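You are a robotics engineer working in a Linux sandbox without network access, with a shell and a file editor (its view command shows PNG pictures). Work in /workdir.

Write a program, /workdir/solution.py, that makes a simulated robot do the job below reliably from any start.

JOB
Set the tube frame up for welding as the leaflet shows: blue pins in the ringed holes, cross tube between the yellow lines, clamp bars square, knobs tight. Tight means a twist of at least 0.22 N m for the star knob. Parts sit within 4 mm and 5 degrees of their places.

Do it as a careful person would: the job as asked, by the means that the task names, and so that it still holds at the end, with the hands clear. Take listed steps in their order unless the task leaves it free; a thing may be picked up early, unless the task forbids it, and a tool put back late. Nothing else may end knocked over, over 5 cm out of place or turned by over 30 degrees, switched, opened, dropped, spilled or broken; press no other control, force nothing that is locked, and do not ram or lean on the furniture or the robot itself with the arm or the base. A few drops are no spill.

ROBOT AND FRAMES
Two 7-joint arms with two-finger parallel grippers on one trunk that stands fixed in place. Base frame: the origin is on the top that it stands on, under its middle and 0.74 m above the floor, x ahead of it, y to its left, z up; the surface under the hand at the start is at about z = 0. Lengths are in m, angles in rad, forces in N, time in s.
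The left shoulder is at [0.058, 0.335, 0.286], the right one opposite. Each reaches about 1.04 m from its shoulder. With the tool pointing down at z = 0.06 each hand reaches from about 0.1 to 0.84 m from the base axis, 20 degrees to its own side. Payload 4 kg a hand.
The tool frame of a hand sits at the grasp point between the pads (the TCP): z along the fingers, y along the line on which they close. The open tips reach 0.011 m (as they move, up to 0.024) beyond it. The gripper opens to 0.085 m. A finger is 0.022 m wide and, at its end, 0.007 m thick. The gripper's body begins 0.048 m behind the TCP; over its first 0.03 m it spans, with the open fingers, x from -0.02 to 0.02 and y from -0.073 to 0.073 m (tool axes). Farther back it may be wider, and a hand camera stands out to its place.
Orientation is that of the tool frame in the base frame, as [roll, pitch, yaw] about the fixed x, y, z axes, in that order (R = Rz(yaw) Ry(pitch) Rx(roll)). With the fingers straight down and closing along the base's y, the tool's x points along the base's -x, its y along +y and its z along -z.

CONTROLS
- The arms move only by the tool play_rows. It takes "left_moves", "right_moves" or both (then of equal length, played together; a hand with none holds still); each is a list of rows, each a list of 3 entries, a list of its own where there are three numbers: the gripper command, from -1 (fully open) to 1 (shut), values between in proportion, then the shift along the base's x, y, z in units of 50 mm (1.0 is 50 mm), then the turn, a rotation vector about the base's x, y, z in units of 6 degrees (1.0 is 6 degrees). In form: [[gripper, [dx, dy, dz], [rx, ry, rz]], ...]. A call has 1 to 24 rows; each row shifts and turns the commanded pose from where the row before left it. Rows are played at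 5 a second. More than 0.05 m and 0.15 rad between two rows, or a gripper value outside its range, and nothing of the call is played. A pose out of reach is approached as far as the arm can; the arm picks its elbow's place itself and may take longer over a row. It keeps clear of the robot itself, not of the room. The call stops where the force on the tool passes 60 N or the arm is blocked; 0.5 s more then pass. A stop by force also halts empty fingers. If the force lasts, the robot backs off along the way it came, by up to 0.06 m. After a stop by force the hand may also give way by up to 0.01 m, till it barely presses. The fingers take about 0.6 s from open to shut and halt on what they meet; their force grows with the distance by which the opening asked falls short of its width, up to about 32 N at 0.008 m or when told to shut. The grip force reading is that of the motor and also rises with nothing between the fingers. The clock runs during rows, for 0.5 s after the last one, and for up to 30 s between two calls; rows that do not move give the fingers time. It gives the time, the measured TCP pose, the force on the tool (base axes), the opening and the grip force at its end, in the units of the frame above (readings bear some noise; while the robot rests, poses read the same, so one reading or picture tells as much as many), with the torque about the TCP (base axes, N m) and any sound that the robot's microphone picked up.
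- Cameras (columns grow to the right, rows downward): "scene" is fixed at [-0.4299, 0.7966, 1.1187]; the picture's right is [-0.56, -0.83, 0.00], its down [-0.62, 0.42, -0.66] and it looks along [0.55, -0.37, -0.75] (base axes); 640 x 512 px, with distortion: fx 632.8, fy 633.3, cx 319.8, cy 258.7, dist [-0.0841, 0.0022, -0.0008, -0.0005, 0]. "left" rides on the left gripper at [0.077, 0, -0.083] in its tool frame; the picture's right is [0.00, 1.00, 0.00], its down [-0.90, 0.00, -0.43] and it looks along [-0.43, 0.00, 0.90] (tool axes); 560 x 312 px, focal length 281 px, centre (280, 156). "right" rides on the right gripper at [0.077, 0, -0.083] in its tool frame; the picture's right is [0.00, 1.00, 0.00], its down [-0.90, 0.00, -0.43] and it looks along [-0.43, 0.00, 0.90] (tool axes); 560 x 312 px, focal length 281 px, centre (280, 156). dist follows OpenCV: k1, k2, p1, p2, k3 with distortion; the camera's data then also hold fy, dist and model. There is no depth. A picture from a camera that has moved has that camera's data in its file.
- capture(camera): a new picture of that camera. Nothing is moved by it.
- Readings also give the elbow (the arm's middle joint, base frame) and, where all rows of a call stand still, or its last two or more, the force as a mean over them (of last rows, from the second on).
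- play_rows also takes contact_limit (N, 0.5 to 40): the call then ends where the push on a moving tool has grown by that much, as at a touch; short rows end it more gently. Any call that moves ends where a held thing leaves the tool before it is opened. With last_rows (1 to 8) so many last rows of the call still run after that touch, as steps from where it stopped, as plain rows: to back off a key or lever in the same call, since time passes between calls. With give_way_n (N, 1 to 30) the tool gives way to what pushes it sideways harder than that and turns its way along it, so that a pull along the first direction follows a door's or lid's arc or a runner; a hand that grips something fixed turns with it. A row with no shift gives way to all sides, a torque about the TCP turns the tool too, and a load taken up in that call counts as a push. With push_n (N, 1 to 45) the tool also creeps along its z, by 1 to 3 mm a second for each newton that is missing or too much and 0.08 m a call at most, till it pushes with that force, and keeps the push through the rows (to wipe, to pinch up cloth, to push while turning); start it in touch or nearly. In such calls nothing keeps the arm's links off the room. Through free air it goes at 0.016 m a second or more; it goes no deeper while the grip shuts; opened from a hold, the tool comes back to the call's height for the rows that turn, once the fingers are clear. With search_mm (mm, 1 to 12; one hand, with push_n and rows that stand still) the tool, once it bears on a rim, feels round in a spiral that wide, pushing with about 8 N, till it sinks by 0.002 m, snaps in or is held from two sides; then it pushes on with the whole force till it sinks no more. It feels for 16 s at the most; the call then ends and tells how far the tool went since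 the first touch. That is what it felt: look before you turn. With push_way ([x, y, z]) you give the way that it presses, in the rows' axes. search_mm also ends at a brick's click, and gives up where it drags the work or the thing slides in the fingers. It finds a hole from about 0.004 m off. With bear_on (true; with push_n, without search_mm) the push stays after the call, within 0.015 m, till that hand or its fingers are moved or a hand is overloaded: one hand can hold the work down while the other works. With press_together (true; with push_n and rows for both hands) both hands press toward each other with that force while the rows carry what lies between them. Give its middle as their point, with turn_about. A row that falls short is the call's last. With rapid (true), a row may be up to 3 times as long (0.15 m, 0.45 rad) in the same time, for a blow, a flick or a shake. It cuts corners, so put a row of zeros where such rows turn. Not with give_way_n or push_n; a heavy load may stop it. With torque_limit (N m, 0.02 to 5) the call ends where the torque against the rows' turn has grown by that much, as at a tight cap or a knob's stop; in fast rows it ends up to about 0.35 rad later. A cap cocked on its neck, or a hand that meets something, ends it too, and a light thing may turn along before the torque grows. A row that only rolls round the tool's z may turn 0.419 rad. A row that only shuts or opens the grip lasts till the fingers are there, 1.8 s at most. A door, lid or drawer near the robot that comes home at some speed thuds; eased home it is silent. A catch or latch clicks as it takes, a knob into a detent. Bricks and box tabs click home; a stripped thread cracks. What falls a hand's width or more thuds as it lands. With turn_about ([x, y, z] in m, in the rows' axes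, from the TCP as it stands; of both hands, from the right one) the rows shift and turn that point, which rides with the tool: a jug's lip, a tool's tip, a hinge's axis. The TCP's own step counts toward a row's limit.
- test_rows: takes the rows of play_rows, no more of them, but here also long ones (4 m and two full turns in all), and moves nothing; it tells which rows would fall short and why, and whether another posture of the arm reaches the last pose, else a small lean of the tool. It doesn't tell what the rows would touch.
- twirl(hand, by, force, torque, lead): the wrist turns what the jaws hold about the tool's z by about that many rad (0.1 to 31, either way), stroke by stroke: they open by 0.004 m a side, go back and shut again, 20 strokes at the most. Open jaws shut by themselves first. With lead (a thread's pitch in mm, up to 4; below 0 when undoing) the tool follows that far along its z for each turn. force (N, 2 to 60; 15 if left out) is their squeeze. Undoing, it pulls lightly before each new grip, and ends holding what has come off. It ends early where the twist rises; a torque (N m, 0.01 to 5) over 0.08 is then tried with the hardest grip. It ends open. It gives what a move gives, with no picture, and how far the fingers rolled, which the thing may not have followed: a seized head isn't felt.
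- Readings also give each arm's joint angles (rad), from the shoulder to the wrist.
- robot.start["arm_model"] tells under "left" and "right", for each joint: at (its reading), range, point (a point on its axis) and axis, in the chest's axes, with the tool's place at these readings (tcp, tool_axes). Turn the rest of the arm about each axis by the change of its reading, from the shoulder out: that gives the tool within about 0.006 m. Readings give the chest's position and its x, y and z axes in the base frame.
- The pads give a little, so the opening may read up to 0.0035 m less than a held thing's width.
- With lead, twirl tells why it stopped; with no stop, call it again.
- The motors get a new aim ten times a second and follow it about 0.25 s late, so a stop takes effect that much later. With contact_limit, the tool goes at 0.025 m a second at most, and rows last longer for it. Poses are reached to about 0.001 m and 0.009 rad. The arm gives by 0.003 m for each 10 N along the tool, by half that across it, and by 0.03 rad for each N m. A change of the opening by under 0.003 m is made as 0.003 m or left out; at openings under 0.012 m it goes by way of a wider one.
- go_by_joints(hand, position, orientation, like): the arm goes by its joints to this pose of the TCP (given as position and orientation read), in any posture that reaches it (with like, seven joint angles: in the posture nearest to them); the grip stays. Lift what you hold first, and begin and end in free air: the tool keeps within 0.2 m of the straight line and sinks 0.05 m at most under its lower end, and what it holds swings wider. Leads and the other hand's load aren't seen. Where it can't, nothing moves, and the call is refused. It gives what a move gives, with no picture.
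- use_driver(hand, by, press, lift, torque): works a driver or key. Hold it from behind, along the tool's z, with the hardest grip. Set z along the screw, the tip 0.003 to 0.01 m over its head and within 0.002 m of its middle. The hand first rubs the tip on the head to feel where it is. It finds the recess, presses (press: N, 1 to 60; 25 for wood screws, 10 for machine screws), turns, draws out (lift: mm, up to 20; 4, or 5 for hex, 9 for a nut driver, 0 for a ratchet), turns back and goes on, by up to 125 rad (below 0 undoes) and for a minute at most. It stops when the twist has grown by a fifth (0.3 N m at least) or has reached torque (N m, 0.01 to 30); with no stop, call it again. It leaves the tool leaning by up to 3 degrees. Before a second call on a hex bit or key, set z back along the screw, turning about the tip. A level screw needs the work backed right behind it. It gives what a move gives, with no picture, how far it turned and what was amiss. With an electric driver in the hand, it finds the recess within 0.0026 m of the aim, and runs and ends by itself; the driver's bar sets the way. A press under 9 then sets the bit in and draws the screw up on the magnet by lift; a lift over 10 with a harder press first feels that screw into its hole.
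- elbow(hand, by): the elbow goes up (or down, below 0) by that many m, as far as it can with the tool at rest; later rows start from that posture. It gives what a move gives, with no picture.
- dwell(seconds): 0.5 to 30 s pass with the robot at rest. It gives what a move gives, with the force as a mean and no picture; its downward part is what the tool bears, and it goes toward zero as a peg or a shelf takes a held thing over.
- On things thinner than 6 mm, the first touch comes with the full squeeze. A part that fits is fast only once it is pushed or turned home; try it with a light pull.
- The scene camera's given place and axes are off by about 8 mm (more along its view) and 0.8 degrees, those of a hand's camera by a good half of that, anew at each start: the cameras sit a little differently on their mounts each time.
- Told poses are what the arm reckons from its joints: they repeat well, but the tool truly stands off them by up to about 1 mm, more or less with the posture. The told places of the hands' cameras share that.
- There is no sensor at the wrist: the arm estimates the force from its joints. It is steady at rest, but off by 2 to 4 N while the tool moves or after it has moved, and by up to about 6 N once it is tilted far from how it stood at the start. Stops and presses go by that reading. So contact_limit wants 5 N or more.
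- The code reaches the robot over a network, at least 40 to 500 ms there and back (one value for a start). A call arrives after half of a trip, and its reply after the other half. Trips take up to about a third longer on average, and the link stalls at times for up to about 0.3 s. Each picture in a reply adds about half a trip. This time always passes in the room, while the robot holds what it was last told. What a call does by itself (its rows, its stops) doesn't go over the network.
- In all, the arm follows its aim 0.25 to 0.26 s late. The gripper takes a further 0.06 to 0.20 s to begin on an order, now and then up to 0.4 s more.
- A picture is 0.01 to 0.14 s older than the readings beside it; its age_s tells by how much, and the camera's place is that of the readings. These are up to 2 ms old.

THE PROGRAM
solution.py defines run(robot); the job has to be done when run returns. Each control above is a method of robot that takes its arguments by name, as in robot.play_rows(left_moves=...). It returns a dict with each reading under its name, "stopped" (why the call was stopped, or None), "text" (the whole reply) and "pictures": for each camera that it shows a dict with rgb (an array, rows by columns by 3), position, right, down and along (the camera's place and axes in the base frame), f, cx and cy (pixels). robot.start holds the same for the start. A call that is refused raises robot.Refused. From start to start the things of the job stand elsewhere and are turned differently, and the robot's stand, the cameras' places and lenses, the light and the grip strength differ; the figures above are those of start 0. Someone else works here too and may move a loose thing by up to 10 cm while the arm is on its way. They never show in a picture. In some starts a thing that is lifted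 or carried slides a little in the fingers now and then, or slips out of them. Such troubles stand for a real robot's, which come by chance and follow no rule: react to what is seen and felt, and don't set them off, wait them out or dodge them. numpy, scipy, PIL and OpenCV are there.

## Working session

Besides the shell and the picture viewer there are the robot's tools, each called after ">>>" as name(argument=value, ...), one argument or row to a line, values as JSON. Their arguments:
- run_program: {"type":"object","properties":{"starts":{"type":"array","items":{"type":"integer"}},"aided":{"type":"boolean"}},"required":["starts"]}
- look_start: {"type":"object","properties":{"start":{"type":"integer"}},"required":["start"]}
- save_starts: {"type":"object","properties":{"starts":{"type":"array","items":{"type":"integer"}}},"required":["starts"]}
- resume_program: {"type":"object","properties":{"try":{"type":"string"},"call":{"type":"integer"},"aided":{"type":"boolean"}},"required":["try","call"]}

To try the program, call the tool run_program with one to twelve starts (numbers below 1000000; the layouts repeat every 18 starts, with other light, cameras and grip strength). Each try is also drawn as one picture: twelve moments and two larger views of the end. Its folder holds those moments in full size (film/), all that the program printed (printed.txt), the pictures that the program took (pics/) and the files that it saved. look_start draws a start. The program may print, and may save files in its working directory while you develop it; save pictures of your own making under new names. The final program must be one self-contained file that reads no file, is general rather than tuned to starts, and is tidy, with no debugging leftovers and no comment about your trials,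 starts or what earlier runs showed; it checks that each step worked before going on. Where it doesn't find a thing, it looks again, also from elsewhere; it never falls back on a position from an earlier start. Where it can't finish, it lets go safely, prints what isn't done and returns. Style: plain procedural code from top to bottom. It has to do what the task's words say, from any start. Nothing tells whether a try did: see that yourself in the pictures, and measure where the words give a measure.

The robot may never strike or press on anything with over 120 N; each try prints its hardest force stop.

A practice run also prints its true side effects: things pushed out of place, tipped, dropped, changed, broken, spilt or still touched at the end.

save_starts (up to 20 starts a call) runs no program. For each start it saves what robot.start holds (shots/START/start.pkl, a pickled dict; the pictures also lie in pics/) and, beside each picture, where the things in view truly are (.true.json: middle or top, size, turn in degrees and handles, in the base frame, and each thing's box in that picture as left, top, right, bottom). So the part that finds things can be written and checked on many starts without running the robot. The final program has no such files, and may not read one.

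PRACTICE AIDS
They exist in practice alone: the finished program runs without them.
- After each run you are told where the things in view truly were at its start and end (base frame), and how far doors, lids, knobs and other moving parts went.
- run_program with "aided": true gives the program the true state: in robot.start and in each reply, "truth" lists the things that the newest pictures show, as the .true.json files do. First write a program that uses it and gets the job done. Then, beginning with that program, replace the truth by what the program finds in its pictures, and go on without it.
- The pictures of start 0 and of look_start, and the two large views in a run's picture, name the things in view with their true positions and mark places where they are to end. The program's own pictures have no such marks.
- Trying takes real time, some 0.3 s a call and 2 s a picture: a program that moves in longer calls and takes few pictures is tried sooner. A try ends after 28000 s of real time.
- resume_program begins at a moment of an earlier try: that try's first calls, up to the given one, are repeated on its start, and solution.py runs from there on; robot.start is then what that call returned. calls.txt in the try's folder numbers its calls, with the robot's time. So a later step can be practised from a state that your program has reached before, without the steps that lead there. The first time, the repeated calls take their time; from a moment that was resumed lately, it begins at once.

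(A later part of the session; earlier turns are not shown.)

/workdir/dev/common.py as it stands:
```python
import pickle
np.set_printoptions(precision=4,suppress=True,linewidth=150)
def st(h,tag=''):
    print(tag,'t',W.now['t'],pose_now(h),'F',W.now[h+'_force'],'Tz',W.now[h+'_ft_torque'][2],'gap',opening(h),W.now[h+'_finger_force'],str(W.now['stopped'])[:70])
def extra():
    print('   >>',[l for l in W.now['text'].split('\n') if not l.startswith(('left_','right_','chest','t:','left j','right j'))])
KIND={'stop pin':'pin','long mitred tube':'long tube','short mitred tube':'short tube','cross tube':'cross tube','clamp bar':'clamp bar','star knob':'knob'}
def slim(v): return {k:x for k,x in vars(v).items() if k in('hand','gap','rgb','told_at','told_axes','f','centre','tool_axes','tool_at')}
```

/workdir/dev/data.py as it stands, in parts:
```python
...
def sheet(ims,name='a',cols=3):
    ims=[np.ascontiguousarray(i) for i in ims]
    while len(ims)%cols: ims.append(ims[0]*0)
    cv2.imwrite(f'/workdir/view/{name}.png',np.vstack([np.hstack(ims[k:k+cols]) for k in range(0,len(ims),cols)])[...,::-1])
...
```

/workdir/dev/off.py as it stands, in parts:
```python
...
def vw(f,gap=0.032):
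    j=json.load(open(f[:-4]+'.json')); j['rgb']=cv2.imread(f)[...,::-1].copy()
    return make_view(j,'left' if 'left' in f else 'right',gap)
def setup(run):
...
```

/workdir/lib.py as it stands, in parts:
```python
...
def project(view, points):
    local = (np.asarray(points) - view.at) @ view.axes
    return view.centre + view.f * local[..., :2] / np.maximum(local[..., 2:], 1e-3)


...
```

```bash
cd /workdir && grep -v "^ *$" runs/015_start18/printed.txt | cut -c1-200 | sed -n '20,150p' | grep -v "plainly\|again\|picked" | cut -c1-170 | tail -62
```

```text
[300 506s p48] MOVE short tube (0.1275, 0) left cost 0.97 pick [ 0.2765  0.5141  0.03   -1.7376  0.55   -0.    ] put [ 0.3127  0.0457  0.066   0.2041  0.55   -0.    ] pla
[322 550s p50]   in hand [ 1.3 -0.1 -0.4] turn [ 0.  -0.4 -0. ]  short tube at [0.3513 0.054  0.1154] yaw -168.5 up 1.000 q0.00 s0.00 | err [-0.7 -1.   0.4] mm tilt 0 yaw
[329 562s p50]   lowered [-0.2  0.3 -0.3  4.5  8.5 -8.6] [1.4, 0.3, 3.6]
[332 567s p51]   check OK [0.7 0.  0.  5.5] short tube at [0.3535 0.0542 0.046 ] yaw -168.6 up 1.000 q1.00 s0.65 sure | err [-0.5 -0.8  0. ] mm tilt 0 yaw 12.0
[332 567s p51] MOVE short tube (-0.1275, 0) left cost 0.61 pick [ 0.3419  0.5122  0.0302 -1.302   0.4     0.    ] put [ 0.3381  0.3114  0.0662 -2.9375  0.4     0.    ] pl
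[349 600s p53]   in hand [0. 0. 0.] turn [0. 0. 0.] NOT SEEN short tube at [0.3006 0.3032 0.116 ] yaw 11.8 up 1.000 q0.00 s0.00 | err [-0.4 -0.8 -0. ] mm tilt 1 yaw -168.
[353 610s p53]   lowered [ 0.1 -0.4 -0.1 -3.1  0.  -0.4] [-1.1, 0.6, 5.6]
[356 614s p54]   check OK [0.  0.6 0.  7.4] short tube at [0.3013 0.3031 0.046 ] yaw 11.3 up 1.000 q1.00 s0.37 sure | err [ 0.3 -0.9  0. ] mm tilt 0 yaw -168.0
[356 614s p54] MOVE cross tube (0, 0) left cost 0.13 pick [ 0.4102  0.4891  0.0295 -1.4836  0.2     0.    ] put [ 0.3305  0.1796  0.0655 -2.9375  0.2     0.    ] play 0.0
[369 637s p56]   in hand [1.8 0.2 0.6] turn [ 0.  -0.4 -0. ]  cross tube at [0.3279 0.1794 0.1132] yaw -168.2 up 1.000 q0.00 s0.00 | err [ 0.9 -0.6  1.2] mm tilt 1 yaw -1
[372 644s p56]   lowered [ 0.7 -0.7  0.8  1.9 -0.3 -1.7] [0.3, 1.7, 6.2]
[375 648s p57]   check OK [0.  1.6 0.  1. ] cross tube at [0.3274 0.1773 0.046 ] yaw 11.6 up 1.000 q1.00 s0.73 sure | err [ 1.4 -1.7 -0. ] mm tilt 0 yaw -168.0
[375 648s p57] review
[381 656s p59]   check OK [0.9 0.1 0.  0. ] pin at [0.2966 0.3267 0.047 ] yaw -79.0 up 1.000 q1.00 s0.67 sure | err [ 0.6  0.7 -0. ] mm tilt 0 yaw -32.0
[381 656s p59]   check OK [0.3 0.6 0.  0. ] pin at [0.4053 0.2975 0.047 ] yaw -78.2 up 1.000 q1.00 s0.71 sure | err [ 1.3 -0.5  0. ] mm tilt 0 yaw -50.0
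[381 656s p59]   check OK [0.7 0.9 0.  0. ] pin at [0.2079 0.2571 0.047 ] yaw -78.4 up 1.000 q1.00 s0.65 sure | err [-0.1  0.1 -0. ] mm tilt 0 yaw -32.0
[381 656s p59]   check OK [1.  0.7 0.  0. ] pin at [0.4462 0.1004 0.047 ] yaw -77.8 up 1.000 q1.00 s0.64 sure | err [ 1.2 -1.6  0. ] mm tilt 0 yaw -78.0
[381 656s p59]   check OK [1. 1. 0. 0.] pin at [0.2486 0.0595 0.047 ] yaw -79.9 up 1.000 q1.00 s0.67 sure | err [-0.4 -1.5  0. ] mm tilt 0 yaw -54.0
[381 656s p59]   check OK [1.2 0.7 0.  0. ] pin at [0.357  0.0307 0.047 ] yaw -76.6 up 1.000 q1.00 s0.67 sure | err [ 0.  -1.3 -0. ] mm tilt 0 yaw -77.0
[381 656s p59]   check OK [0.  0.  0.  1.8] long tube at [0.403  0.1946 0.046 ] yaw -78.2 up 1.000 q1.00 s0.51 sure | err [-0.  -0.4  0. ] mm tilt 0 yaw 102.0
[381 656s p59]   check OK [0.  0.  0.  0.1] long tube at [0.2511 0.1632 0.046 ] yaw 101.7 up 1.000 q1.00 s0.51 sure | err [ 1.1 -0.8 -0. ] mm tilt 0 yaw -78.0
[381 656s p59]   check OK [0.  0.3 0.  0.4] short tube at [0.3528 0.0544 0.046 ] yaw -168.3 up 1.000 q1.00 s0.57 sure | err [-1.2 -0.6 -0. ] mm tilt 0 yaw 12.0
[381 656s p59]   check OK [0.  1.2 0.  9.2] short tube at [0.3015 0.3025 0.046 ] yaw 11.2 up 1.000 q1.00 s0.59 sure | err [ 0.5 -1.5  0. ] mm tilt 0 yaw -168.0
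[381 656s p59]   check OK [0.  1.4 0.  1.2] cross tube at [0.3273 0.1775 0.046 ] yaw 11.6 up 1.000 q0.95 s0.70 sure | err [ 1.3 -1.5 -0. ] mm tilt 0 yaw -168.0
[381 656s p59] MOVE clamp bar [-0.075  0.   ] left cost 0.19 pick [ 0.4507 -0.2327  0.0272  0.1195  0.2     0.    ] put [ 0.3161  0.2532  0.0832 -2.9375  0.2     0.    ] 
[404 700s p61]   in hand [ 0.2  0.1 -0.3] turn [-0.   0.1 -0. ]  clamp bar at [0.3119 0.2519 0.1302] yaw -168.2 up 1.000 q0.00 s0.00 | err [-0.1 -0.1  0.2] mm tilt 0 yaw 
[408 709s p61]   lowered [-0.5 -0.3 -0.2  0.3 -0.4  1.7] [-0.1, 0.9, -1.7]
[411 713s p62]   check OK [0.3 0.3 0.  0.7] clamp bar at [0.3123 0.252  0.061 ] yaw 11.7 up 1.000 q0.95 s0.72 sure | err [ 0.3 -1.   0. ] mm tilt 0 yaw 102.0
[411 713s p62] MOVE clamp bar [0.075 0.   ] right cost 0.23 pick [ 0.4577 -0.3204  0.0272 -2.7043  0.2    -0.    ] put [ 0.3462  0.1062  0.0832 -2.936   0.2    -0.    ] p
[430 748s p64]   in hand [0.1 0.1 0.1] turn [-0.   0.2 -0.1]  clamp bar at [0.3415 0.1051 0.1305] yaw -168.0 up 1.000 q0.00 s0.00 | err [-0.5  0.1 -0.5] mm tilt 1 yaw -78
[434 757s p64]   lowered [-0.8  1.2 -0.1  4.4  1.9 -1.7] [1.2, 0.4, 3.3]
[437 761s p65]   check OK [1.  0.7 0.  8. ] clamp bar at [0.3408 0.1059 0.061 ] yaw 12.2 up 1.000 q0.93 s0.71 sure | err [-0.2 -1.1  0. ] mm tilt 0 yaw -78.0
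[437 761s p65] examine knob at [0.6805 0.05   0.012 ] yaw 41.1 up 1.000 q0.84 s1.00 | err [ 2.5 -1.  -0. ] mm tilt 0 yaw -175.0
[447 778s p67]    -> knob at [ 0.5518 -0.1129  0.012 ] yaw 40.1 up 1.000 q0.99 s1.00 sure | err [ 0.8 -2.9  0. ] mm tilt 0 yaw 112.0
[447 778s p67]    -> knob at [0.6799 0.0505 0.012 ] yaw -31.3 up 1.000 q0.87 s1.00 sure | err [ 1.9 -0.5 -0. ] mm tilt 0 yaw -175.0
[447 778s p67] review
[455 792s p69]   check OK [0.8 0.4 0.  0. ] pin at [0.2963 0.3264 0.047 ] yaw -78.1 up 1.000 q1.00 s0.67 sure | err [ 0.3  0.4 -0. ] mm tilt 0 yaw -32.0
[455 792s p69]   check OK [0.3 0.6 0.  0. ] pin at [0.4046 0.2975 0.047 ] yaw -78.5 up 1.000 q1.00 s0.71 sure | err [ 0.6 -0.5  0. ] mm tilt 0 yaw -50.0
[455 792s p69]   check OK [0.7 0.8 0.  0. ] pin at [0.2075 0.2568 0.047 ] yaw -77.6 up 1.000 q1.00 s0.69 sure | err [-0.5 -0.2 -0. ] mm tilt 0 yaw -32.0
[455 792s p69]   check OK [0.7 0.7 0.  0. ] pin at [0.4458 0.1007 0.047 ] yaw -77.3 up 1.000 q1.00 s0.64 sure | err [ 0.8 -1.3 -0. ] mm tilt 0 yaw -78.0
[455 792s p69]   check OK [0.6 0.8 0.  0. ] pin at [0.2485 0.0597 0.047 ] yaw -79.6 up 1.000 q1.00 s0.62 sure | err [-0.5 -1.3 -0. ] mm tilt 0 yaw -54.0
[455 792s p69]   check OK [1.2 0.6 0.  0. ] pin at [0.3569 0.0307 0.047 ] yaw -77.7 up 1.000 q1.00 s0.67 sure | err [-0.1 -1.3 -0. ] mm tilt 0 yaw -77.0
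[455 792s p69]   check OK [0.  0.1 0.  1.4] long tube at [0.4026 0.1946 0.046 ] yaw -78.3 up 1.000 q1.00 s0.34 sure | err [-0.4 -0.4  0. ] mm tilt 0 yaw 102.0
[455 792s p69]   check OK [0.  0.1 0.  0.1] long tube at [0.2507 0.1629 0.046 ] yaw 101.8 up 1.000 q1.00 s0.37 sure | err [ 0.7 -1.1 -0. ] mm tilt 0 yaw -78.0
[455 792s p69]   check OK [0.  0.3 0.  2. ] short tube at [0.3526 0.0543 0.046 ] yaw -168.1 up 1.000 q1.00 s0.57 sure | err [-1.4 -0.7 -0. ] mm tilt 0 yaw 12.0
[455 792s p69]   check OK [0.  1.  0.  5.5] short tube at [0.3008 0.3026 0.046 ] yaw 11.5 up 1.000 q1.00 s0.59 sure | err [-0.2 -1.4  0. ] mm tilt 0 yaw -168.0
[455 792s p69]   check OK [0.  1.2 0.  0.1] cross tube at [0.3269 0.1776 0.046 ] yaw 11.8 up 1.000 q1.00 s0.70 sure | err [ 0.9 -1.4 -0. ] mm tilt 0 yaw -168.0
[455 792s p69]   check OK [0.6 0.9 0.  7.6] clamp bar at [0.3109 0.2512 0.061 ] yaw 11.3 up 1.000 q0.63 s0.79 sure | err [-1.1 -1.8 -0. ] mm tilt 0 yaw 102.0
[455 792s p69]   check OK [0.1 0.4 0.  2.4] clamp bar at [0.342  0.1058 0.061 ] yaw 11.9 up 1.000 q0.90 s0.91 sure | err [ 1.  -1.2  0. ] mm tilt 0 yaw -78.0
[455 792s p69] MOVE knob [-0.075  0.   ] right cost 0.01 pick [ 0.553  -0.1136  0.0289 -2.1267  0.     -0.    ] put [ 0.3127  0.2525  0.0949 -1.3652 -0.      0.    ] play
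[470 818s p71]   in hand [-0.8  0.3  0.7] turn [0.  1.1 0. ]  knob at [0.3113 0.2514 0.1467] yaw 11.6 up 1.000 q0.00 s0.00 | err [ 1.3 -1.6 -1.3] mm tilt 0 yaw 155.0
[474 823s p71]    text twirl fingers rolled: 14.992 strokes: 6
[475 887s p71]    text twirl fingers rolled: 13.788 strokes: 5
[476 950s p71]    text twirl fingers rolled: 12.566 strokes: 5
[477 1011s p71]    stop twirl the twist at the wrist rose to the torque asked for
[477 1011s p71]    text twirl fingers rolled: 0.192 strokes: 2 stopped: the twist at the wrist rose to the torque asked for
[479 1036s p71] recover right [ 0.3092  0.2524  0.1737 -2.1766  0.021  -0.0066] 0.0741
[480 1038s p71] examine knob at [0.3074 0.2516 0.0856] yaw -34.7 up 1.000 q0.00 s0.00 | err [-4.6 -0.4  7.6] mm tilt 0 yaw -71.0
[488 1049s p73]    -> knob at [0.6799 0.0505 0.012 ] yaw -31.3 up 1.000 q0.87 s1.00 sure | err [ 1.9 -0.5 -0. ] mm tilt 0 yaw -175.0
[488 1049s p73] search knob
[505 1109s p77] examine knob at [0.4496 0.1181 0.09  ] yaw 84.1 up -0.865 q0.77 s0.55 | err [ 137.6 -133.9   12. ] mm tilt 0 yaw -71.0
[511 1136s p79]    -> knob at [0.6799 0.0505 0.012 ] yaw -31.3 up 1.000 q0.87 s1.00 sure | err [ 1.9 -0.5 -0. ] mm tilt 0 yaw -175.0
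```

```bash
cd /workdir && sed -n '1,200p' dev/off.py; cat dev/mont.py; cat dev/data.py | head -60; grep -n "^47[0-9] " runs/015_start18/joints.txt | cut -c1-20,95-200; python dev/mont.py runs/015_start18 72:76
```

```text
import sys; sys.path.insert(0,'/workdir/dev')
from data import *
import json,re
def pics(run):
    fs=sorted(glob.glob(f'/workdir/runs/{run}/pics/*.png'),key=lambda f:(int(f.split('/')[-1].split('_')[0]),f))
    return [f for f in fs if not f.split('/')[-1].startswith('000')]
def vw(f,gap=0.032):
    j=json.load(open(f[:-4]+'.json')); j['rgb']=cv2.imread(f)[...,::-1].copy()
    return make_view(j,'left' if 'left' in f else 'right',gap)
def setup(run):
    r=R(); r.start=pickle.load(open('/workdir/shots/0/start.pkl','rb')); begin(r)
    fs=pics(run); txt=open(f'/workdir/runs/{run}/printed.txt').read()
    num=lambda s:np.array([float(x) for x in s.split()])
    for p,h,a,b in re.findall(r'p(\d+)\] calibrated (\w+) \[(.*?)\] \[(.*?)\]',txt):
        W.plate=W.plate_for[h]=num(a); W.mount[h]=num(b); p=int(p)
        W.white[h]=plate_colour([vw(f,.085) for f in fs[p-7:p]])
    m=re.search(r'survey leaflet \[(.*?)\]',txt); W.leaflet=num(m.group(1)) if m else None
    return [None]+fs
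import sys,glob,cv2,numpy as np
run=sys.argv[1]; fs=sorted(glob.glob(f'/workdir/runs/{run}/pics/*.png'),key=lambda f:(int(f.split('/')[-1].split('_')[0]),f))
cols=3
ims=[]
for a in sys.argv[2:]:
    if ':' in a:
        lo,hi=a.split(':'); sel=fs[int(lo or 0):int(hi) if hi else None]
    elif a[0]=='n': sel=[f for f in fs if int(f.split('/')[-1].split('_')[0])==int(a[1:])]
    else: sel=[fs[int(a)]]
    for f in sel:
        im=cv2.resize(cv2.imread(f),(560,312)); cv2.putText(im,f.split('/')[-1][:-4],(4,14),0,0.5,(0,255,255),1); ims.append(im)
while len(ims)%cols: ims.append(ims[0]*0)
cv2.imwrite('/workdir/view/a.png',np.vstack([np.hstack(ims[k:k+cols]) for k in range(0,len(ims),cols)]))
import sys; sys.path.insert(0,'/workdir')
from lib import *
import lib,pickle,glob,time
exec(open('/workdir/dev/common.py').read())
class R: pass
def fat(d):
    v=SimpleNamespace(**d)
    pic={'right':v.told_axes[:,0],'down':v.told_axes[:,1],'along':v.told_axes[:,2],'position':v.told_at,'rgb':v.rgb,'f':v.f,'cx':v.centre[0],'cy':v.centre[1]}
    return make_view(pic,v.hand,v.gap)
def load(run):
    d=pickle.load(open(f'/workdir/runs/{run}/survey.pkl','rb'))
    r=R(); r.start=pickle.load(open('/workdir/shots/0/start.pkl','rb')); begin(r)
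    W.leaflet=d['leaflet']; out={}
    for h in HANDS:
        W.plate_for[h],W.mount[h],n,m,vs=d[h]; vs=[fat(v) for v in vs]; W.plate=W.plate_for[h]; W.white[h]=plate_colour(vs[:7]); vs=[corrected(v) for v in vs]; out[h]=(vs[:n],vs[n:m],vs[m:])
    W.plate=W.plate_for['right']
    th={(t['name'],tuple(t['centre'])):t for t in d['truth'] if t['name'] in KIND}
    return out,[truth_part(t) for t in th.values()]
def truth_part(t):
    k=KIND[t['name']]; yaw=np.radians(t['yaw']+(90 if k=='clamp bar' else 180 if k in TUBES else 0))
    return new_part(k,np.array(t['centre'])+(0.008*UP if k=='pin' else 0),spin(yaw))
def sheet(ims,name='a',cols=3):
    ims=[np.ascontiguousarray(i) for i in ims]
    while len(ims)%cols: ims.append(ims[0]*0)
    cv2.imwrite(f'/workdir/view/{name}.png',np.vstack([np.hstack(ims[k:k+cols]) for k in range(0,len(ims),cols)])[...,::-1])
RUNS=[r.split('/')[-2] for r in sorted(glob.glob('/workdir/runs/01*/survey.pkl'))]

def draw(v,parts,scale=1):
    im=cv2.resize(v.rgb,None,fx=scale,fy=scale,interpolation=cv2.INTER_CUBIC)
    for p in parts:
        pts,px,n,tone,shown=outline(p,v,hiders(p,v))
        for q,s in zip(px,shown):
            if s: cv2.circle(im,tuple(np.round(((q+.5)*scale-.5)*16).astype(int)),12,(255,255,0) if p.quality>.8 else (255,0,255),-1,cv2.LINE_AA,4)
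    return im
295:472 play_rows 82.3393] R [1.045, 0.977, -0.311, 0.941, 0.279, 1.274, 0.471] [0.3122, 0.2538, 0.1184]
296:473 play_rows 82.3392] R [1.045, 0.986, -0.307, 0.956, 0.281, 1.25, 0.459] [0.312, 0.2534, 0.1078]
297:474 twirl 887 L ] R [1.246, 0.962, 0.197, 0.977, -0.164, 1.232, -1.738] [0.3098, 0.2523, 0.1054]
298:475 twirl 950 L 3] R [1.344, 0.986, 0.45, 0.981, -0.391, 1.265, -2.838] [0.3098, 0.2535, 0.1044]
299:476 twirl 1011 L3] R [1.342, 0.983, 0.449, 0.991, -0.394, 1.258, -2.829] [0.3096, 0.2521, 0.1033]
300:477 twirl 1033 L3] R [1.089, 0.974, -0.175, 0.969, 0.141, 1.227, -0.274] [0.3091, 0.2519, 0.1033]
301:478 play_rows 10.3393] R [1.089, 0.974, -0.175, 0.969, 0.141, 1.227, -0.274] [0.3091, 0.2519, 0.1033]
302:479 play_rows 10.3393] R [1.093, 0.916, -0.18, 0.859, 0.133, 1.395, -0.264] [0.3092, 0.2524, 0.1737]Traceback (most recent call last):
  File "/workdir/dev/mont.py", line 13, in <module>
    cv2.imwrite('/workdir/view/a.png',np.vstack([np.hstack(ims[k:k+cols]) for k in range(0,len(ims),cols)]))
                                      ~~~~~~~~~^^^^^^^^^^^^^^^^^^^^^^^^^^^^^^^^^^^^^^^^^^^^^^^^^^^^^^^^^^^^
    return _nx.concatenate(arrs, 0, dtype=dtype, casting=casting)
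           ~~~~~~~~~~~~~~~^^^^^^^^^^^^^^^^^^^^^^^^^^^^^^^^^^^^^^^
ValueError: need at least one array to concatenate
```

View /workdir/view/a.png

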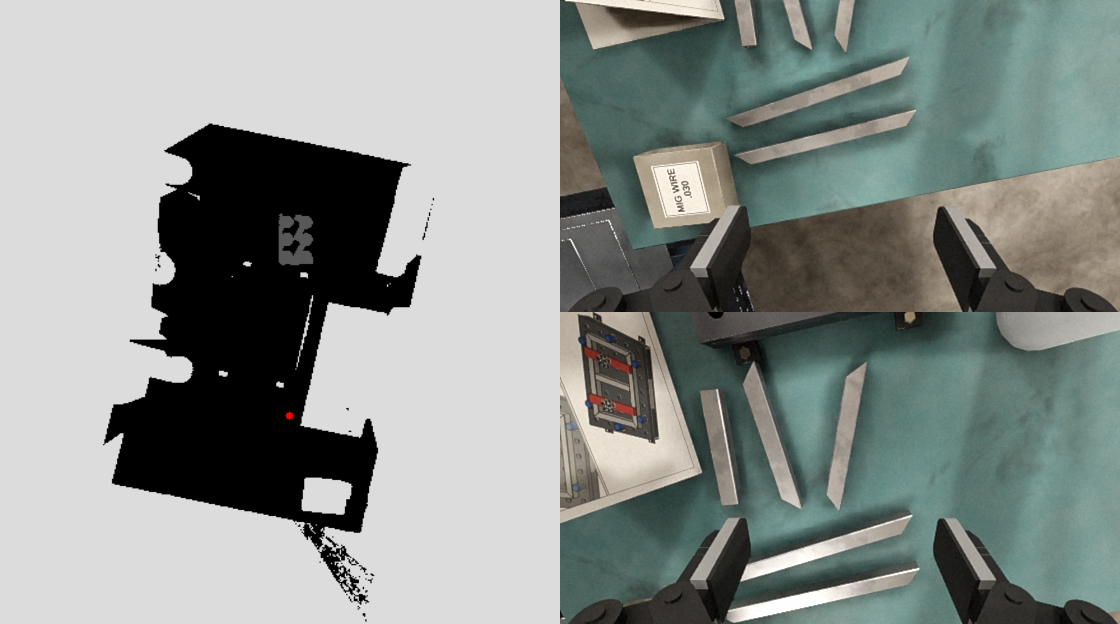

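```bash
cd /workdir && python dev/mont.py 015_start18 72:78
```

```text
(no output)
```

View /workdir/view/a.png

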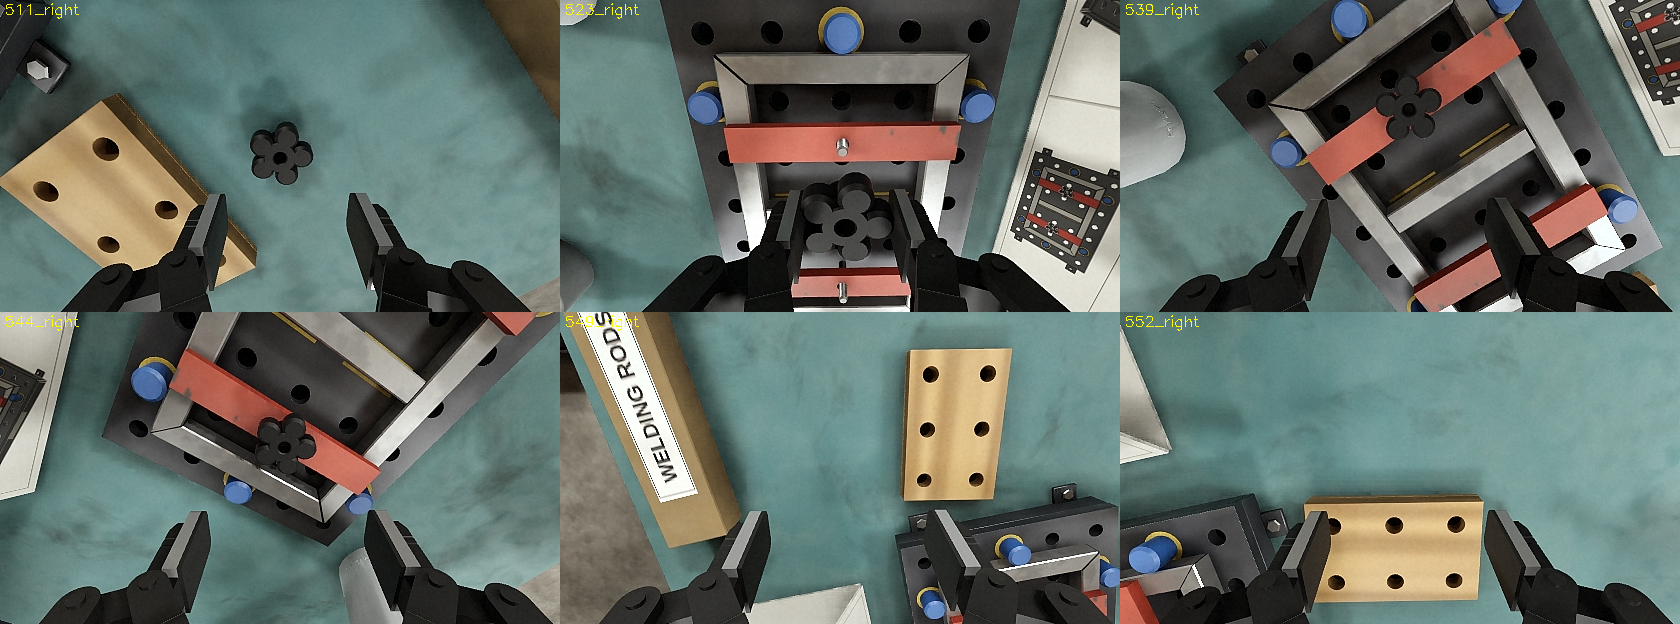

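```bash
cd /workdir && echo == 20; grep -v "^ *$" runs/015_start20/printed.txt | cut -c1-260 | grep -v "^  *[~^]\|^    [a-z]" | tail -16; echo == 22; grep -v "^ *$" runs/015_start22/printed.txt | grep -v "check OK\|plainly"| cut -c1-200 | tail -22; head -5 runs/015_start18/calls.txt | cut -c1-200; sed -n '470,476p' runs/015_start18/calls.txt | cut -c1-160
```

```text
== 20
[2 10s p0]   plainly left [-1.084, 0.304, 0.026, 1.323, -0.007, 1.513, 2.311]
[31 41s p8] calibrated right [ 0.4086  0.1409 -2.5391] [ 0.0038  0.0012 -0.0008 -0.0025 -0.0042 -0.0074]
[55 91s p12]    test_rows right hand would fall short: row 6, 7, 8, 9, 10, 11, 12, 13, 15 (row 6: joint 1, 6 at its end (1 is at the shoulder); short by 0.013 m and 0.087 rad; another posture of the arm reaches the last pose)
[57 92s p12]    test_rows right hand would fall short: row 6, 7, 8, 9, 10, 11, 12, 13, 15 (row 6: joint 1, 6 at its end (1 is at the shoulder); short by 0.013 m and 0.087 rad; another posture of the arm reaches the last pose)
Traceback (most recent call last):
  File "solution.py", line 1908, in run
  File "solution.py", line 1837, in run
  File "solution.py", line 1885, in g
  File "solution.py", line 1805, in survey
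  File "solution.py", line 1050, in take_over
  File "solution.py", line 1044, in park
  File "solution.py", line 1029, in travel
  File "solution.py", line 1016, in follow
<run_path>.OutOfReach: the right arm can't follow its way
[57 92s p12] END cpu 8
== 22
[523 762s p76] recover right [ 0.4171  0.1589  0.1513 -0.9946  0.41    0.0036] 0.0407
Trying again: no way was found to move the clamp bar.
[524 763s p76] recover right [ 0.417   0.1589  0.1511 -0.9946  0.41    0.0036] 0.0407
Trying again: no way was found to move the clamp bar.
[525 764s p76] recover right [ 0.417   0.1589  0.1512 -0.9946  0.41    0.0036] 0.0407
Trying again: no way was found to move the clamp bar.
[526 765s p76] recover right [ 0.417   0.1589  0.1512 -0.9946  0.41    0.0036] 0.0407
Trying again: no way was found to move the clamp bar.
[527 766s p76] recover right [ 0.417   0.1589  0.1512 -0.9946  0.41    0.0036] 0.0407
Trying again: no way was found to move the clamp bar.
[528 767s p76] recover right [ 0.417   0.1589  0.1511 -0.9946  0.41    0.0036] 0.0407
Trying again: no way was found to move the clamp bar.
[529 768s p76] recover right [ 0.417   0.1589  0.1511 -0.9946  0.41    0.0036] 0.0407
Trying again: no way was found to move the clamp bar.
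[530 770s p76] recover right [ 0.417   0.1589  0.1512 -0.9946  0.41    0.0036] 0.0407
Trying again: no way was found to move the clamp bar.
[531 771s p76] recover right [ 0.417   0.1589  0.1512 -0.9946  0.41    0.0036] 0.0407
[532 772s p76] review
Not done: the clamp bar at [0.075 0.   ] on the jig.
Not done: the knob at [-0.075  0.   ] on the jig.
Not done: the knob at [0.075 0.   ] on the jig.
[542 786s p78] END cpu 22
1 1.2 s play_rows
2 6.2 s go_by_joints
3 6.7 s test_rows
4 8.0 s play_rows
5 8.4 s test_rows
470 818.0 s capture
471 818.7 s test_rows
472 820.6 s play_rows
473 823.0 s play_rows
474 887.1 s twirl
475 949.6 s twirl
476 1010.9 s twirl
```

```bash
cd /workdir && for s in 23 25; do echo == $s; grep -v "^ *$" runs/015_start$s/printed.txt | grep -v "check OK\|plainly" | sed -n '/MOVE knob/,$p' | grep -v "^  \|Traceback" | cut -c1-190 | head -36; done
```

```text
== 23
[535 748s p83] MOVE knob [-0.075  0.   ] left cost 0.04 pick [ 0.4879 -0.1806  0.0289  0.8683  0.      0.    ] put [ 0.4077  0.191   0.0949  1.432  -0.      0.    ] play 0.016 direct cpu 0.6
[539 754s p84]   again knob at [ 0.489  -0.1815  0.012 ] yaw -4.2 up 1.000 q0.96 s1.00 sure | err [ 1.   1.5 -0. ] mm tilt 0 yaw -148.0
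[544 760s p84]   picked gap 0.0421 held [ 0.0002 -0.0014  0.0166]
[548 766s p85]   in hand [-2.4 -0.   3.3] turn [ 0. -0. -0.]  knob at [0.4098 0.1937 0.1444] yaw 172.0 up 1.000 q0.00 s0.00 | err [ 0.8  3.7 -3.6] mm tilt 0 yaw -116.0
[556 774s p85]    stop twirl the grip shut on nothing
[556 774s p85]    text twirl fingers rolled: 2.618 strokes: 2 stopped: the grip shut on nothing
Trying again: the knob did not come tight: the grip shut on nothing.
[558 800s p85] recover left [0.4082 0.1892 0.177  1.9686 0.002  0.0056] 0.0119
[559 801s p85] examine knob at [0.4085 0.1916 0.0871] yaw -157.2 up 1.000 q0.00 s0.00 | err [ 0.5 49.6 36.1] mm tilt 54 yaw 27.0
[567 811s p87]    -> knob at [ 0.3497 -0.3097  0.012 ] yaw 28.4 up 1.000 q0.99 s1.00 sure | err [ 1.7  1.3 -0. ] mm tilt 0 yaw -116.0
[567 811s p87] search knob
Trying again: there is no clear way for the left hand.
[606 919s p98] recover left [ 0.5914 -0.2843  0.2026  2.3566 -0.446  -0.0036] 0.0119
[607 950s p98] MOVE knob [-0.075  0.   ] left cost 0.86 pick [ 0.3494 -0.3083  0.0289 -2.9598 -0.      0.    ] put [ 0.4079  0.1916  0.0949 -2.1023 -0.      0.    ] play 0.016 direct cpu 0.3
[611 955s p99]   again knob at [ 0.3489 -0.3092  0.012 ] yaw 28.6 up 1.000 q0.99 s1.00 sure | err [ 0.9  1.8 -0. ] mm tilt 0 yaw -116.0
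[615 961s p99]   picked gap 0.0421 held [-0.0009  0.0014  0.0168]
[618 963s p99]    stop play_rows stopped in row 8 (left hand): the held thing left the tool; the commanded pose is now the measured one
Trying again: the knob slipped out of the left hand.
[618 965s p99] recover left [ 0.4359 -0.1142  0.1226 -2.6476  0.004   0.0056] 0.0
[620 967s p99] search knob
[633 982s p103] examine knob at [ 0.5096 -0.2246  0.0172] yaw -156.7 up 0.262 q0.72 s1.00 | err [2.6 1.4 0.2] mm tilt 65 yaw -172.0
[641 1021s p105]    -> knob at [ 0.5084 -0.225   0.0163] yaw -168.0 up 0.365 q0.89 s1.00 sure | err [ 1.4  1.  -0.7] mm tilt 65 yaw -172.0
SystemExit: cap
[854 1500s p144] END cpu 719
== 25
[496 752s p73] MOVE knob [-0.075  0.   ] left cost 0.71 pick [ 0.1981 -0.3114  0.0289  2.738  -0.      0.    ] put [ 0.3856  0.1694  0.0949 -2.8166 -0.      0.    ] play 0.016 direct cpu 0.8
[506 774s p74]   again knob at [ 0.1972 -0.312   0.012 ] yaw -4.8 up 1.000 q1.00 s1.00 sure | err [ 1.2  1.  -0. ] mm tilt 0 yaw -149.0
[511 781s p74]   picked gap 0.042 held [0.0003 0.0014 0.017 ]
[515 787s p75]   in hand [-1.8  0.1  1.6] turn [ 0.  -1.1  0. ]  knob at [0.3846 0.1682 0.1452] yaw 108.8 up 1.000 q0.00 s0.00 | err [-1.4  1.2 -1.8] mm tilt 0 yaw -107.0
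[523 796s p75]    text twirl fingers rolled: 14.992 strokes: 6
[524 860s p75]    text twirl fingers rolled: 14.835 strokes: 6
[525 926s p75]    text twirl fingers rolled: 12.566 strokes: 5
[526 989s p75]    stop twirl the twist at the wrist rose to the torque asked for
[526 989s p75]    text twirl fingers rolled: 0.035 strokes: 2 stopped: the twist at the wrist rose to the torque asked for
Trying again: the knob did not come tight: the twist at the wrist rose to the torque asked for.
[528 1013s p75] recover left [ 0.3847  0.1688  0.176   1.5866 -0.004  -0.0206] 0.0739
[529 1014s p75] examine knob at [0.3837 0.1699 0.0878] yaw 0.9 up 1.000 q0.00 s0.00 | err [-4.3  2.9  9.8] mm tilt 0 yaw -36.0
[538 1025s p77]    -> knob at [ 0.2998 -0.2614  0.012 ] yaw 11.6 up 1.000 q0.98 s1.00 sure | err [ 1.8  0.6 -0. ] mm tilt 0 yaw -132.0
[538 1025s p77]    -> knob at [0.3859 0.1682 0.078 ] yaw 35.4 up 1.000 q0.87 s1.00 sure | err [-2.1  1.2 -0. ] mm tilt 0 yaw -36.0
[538 1025s p77] MOVE knob [-0.075  0.   ] left cost 0.01 pick [ 0.3855  0.1695  0.0949  0.304   0.     -0.    ] put [ 0.3856  0.1694  0.0949  0.3249 -0.      0.    ] play 0.016 direct cpu 0.
[538 1025s p77]   adjust
[548 1071s p78]   again knob at [0.3864 0.1685 0.078 ] yaw 36.2 up 1.000 q0.87 s1.00 sure | err [-1.6  1.5 -0. ] mm tilt 0 yaw -36.0
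[552 1077s p78]   picked gap 0.042 held [ 0.0001 -0.0014  0.0178]
[553 1077s p78]    stop twirl the twist at the wrist rose to the torque asked for
[553 1077s p78]    text twirl fingers rolled: 0.017 strokes: 2 stopped: the twist at the wrist rose to the torque asked for
[553 1088s p78]   screwed [  0.4  -0.1  -0.  -29.6   4.   -1.6] 
[556 1091s p79] MOVE knob [0.075 0.   ] left cost 0.80 pick [ 0.2999 -0.2601  0.0289 -0.111   0.     -0.    ] put [ 0.2726  0.0708  0.0949  0.3249 -0.      0.    ] play 0.008 direct cpu 0.8
[561 1099s p80]   again knob at [ 0.299 -0.261  0.012] yaw 11.8 up 1.000 q0.98 s1.00 sure | err [ 1.  1. -0.] mm tilt 0 yaw -132.0
[569 1110s p80]   picked gap 0.042 held [ 0.0001 -0.0014  0.0158]
[573 1115s p81]   in hand [-1.5  0.1  2.4] turn [-0.   0.2  0. ]  knob at [0.2752 0.0708 0.1472] yaw 108.4 up 1.000 q0.00 s0.00 | err [ 1.2  2.8 -2.8] mm tilt 0 yaw -108.0
[577 1119s p81]    stop twirl the grip shut on nothing
[577 1119s p81]    text twirl fingers rolled: 2.094 strokes: 2 stopped: the grip shut on nothing
Trying again: the knob did not come tight: the grip shut on nothing.
[579 1144s p81] recover left [ 0.2717  0.0737  0.1755  1.3626  0.005  -0.0076] 0.0121
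[580 1145s p81] examine knob at [0.2738 0.0746 0.0871] yaw 168.1 up 1.000 q0.00 s0.00 | err [35.8  8.6 29.1] mm tilt 136 yaw 102.0
[589 1156s p83] search knob
[626 1268s p93] examine knob at [ 0.3862 -0.2822  0.0258] yaw -38.7 up -0.171 q0.75 s0.69 | err [ 148.2 -348.2  -32.2] mm tilt 136 yaw 102.0
[634 1312s p95]    -> knob at [ 0.3944 -0.2905  0.0252] yaw 41.7 up -0.173 q0.73 s0.57 | err [ 156.4 -356.5  -32.8] mm tilt 136 yaw 102.0
[634 1312s p95] examine knob at [ 0.3944 -0.2905  0.0252] yaw 41.7 up -0.173 q0.73 s0.57 | err [ 156.4 -356.5  -32.8] mm tilt 136 yaw 102.0
[647 1352s p96] examine knob at [0.3113 0.1694 0.0807] yaw 65.8 up -0.170 q0.70 s1.00 | err [-76.7   2.4   2.7] mm tilt 0 yaw -39.0
SystemExit: cap
```

```bash
cd /workdir && grep -h "Trying again" runs/015_start*/printed.txt | sort | uniq -c | sort -rn | cut -c1-150; cat > dev/k1.py <<'EOF'
import sys; sys.path.insert(0,'/workdir/dev')
from off import *
ims=[]
def crop(v,pt,r=45,s=4):
    c=np.round(project(v,pt)).astype(int); 
    f=lambda im: cv2.resize(cv2.getRectSubPix(im,(2*r,2*r),(float(c[0]),float(c[1]))),None,fx=s*45/r,fy=s*45/r,interpolation=cv2.INTER_CUBIC)
    g=np.clip(255*(v.rgb/255.)**0.5,0,255).astype(np.uint8)
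    return f(g)
for run,items in (('015_start18',[(71,(.3113,.2514,.147),70),(72,(.312,.252,.08),45),(73,(.312,.252,.08),45)]),
  ('015_start23',[(85,(.409,.19,.148),70),(86,(.408,.142,.051),45),(87,(.408,.142,.051),45),(104,(.508,-.226,.017),45),(105,(.508,-.226,.017),45)]),
  ('015_start25',[(81,(.274,.068,.15),70),(82,(.238,.066,.058),45),(83,(.238,.066,.058),45),(76,(.386,.169,.08),45)])):
    fs=setup(run)
    for p,pt,r in items: ims.append(crop(vw(fs[p]),np.array(pt),r))
sheet([cv2.resize(i,(360,360)) for i in ims],cols=4)
EOF
python dev/k1.py
```

```text
      9 Trying again: no way was found to move the clamp bar.
      5 Trying again: the knob did not come tight: the twist at the wrist rose to the torque asked for.
      2 Trying again: the knob did not come tight: the grip shut on nothing.
      1 Trying again: there is no clear way for the left hand.
      1 Trying again: the pin slipped out of the left hand.
      1 Trying again: the knob slipped out of the left hand.
      1 Trying again: the fingers met something beside the long tube.
      1 Trying again: the fingers met something beside the cross tube.
      1 Trying again: the clamp bar slipped out of the left hand.
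```

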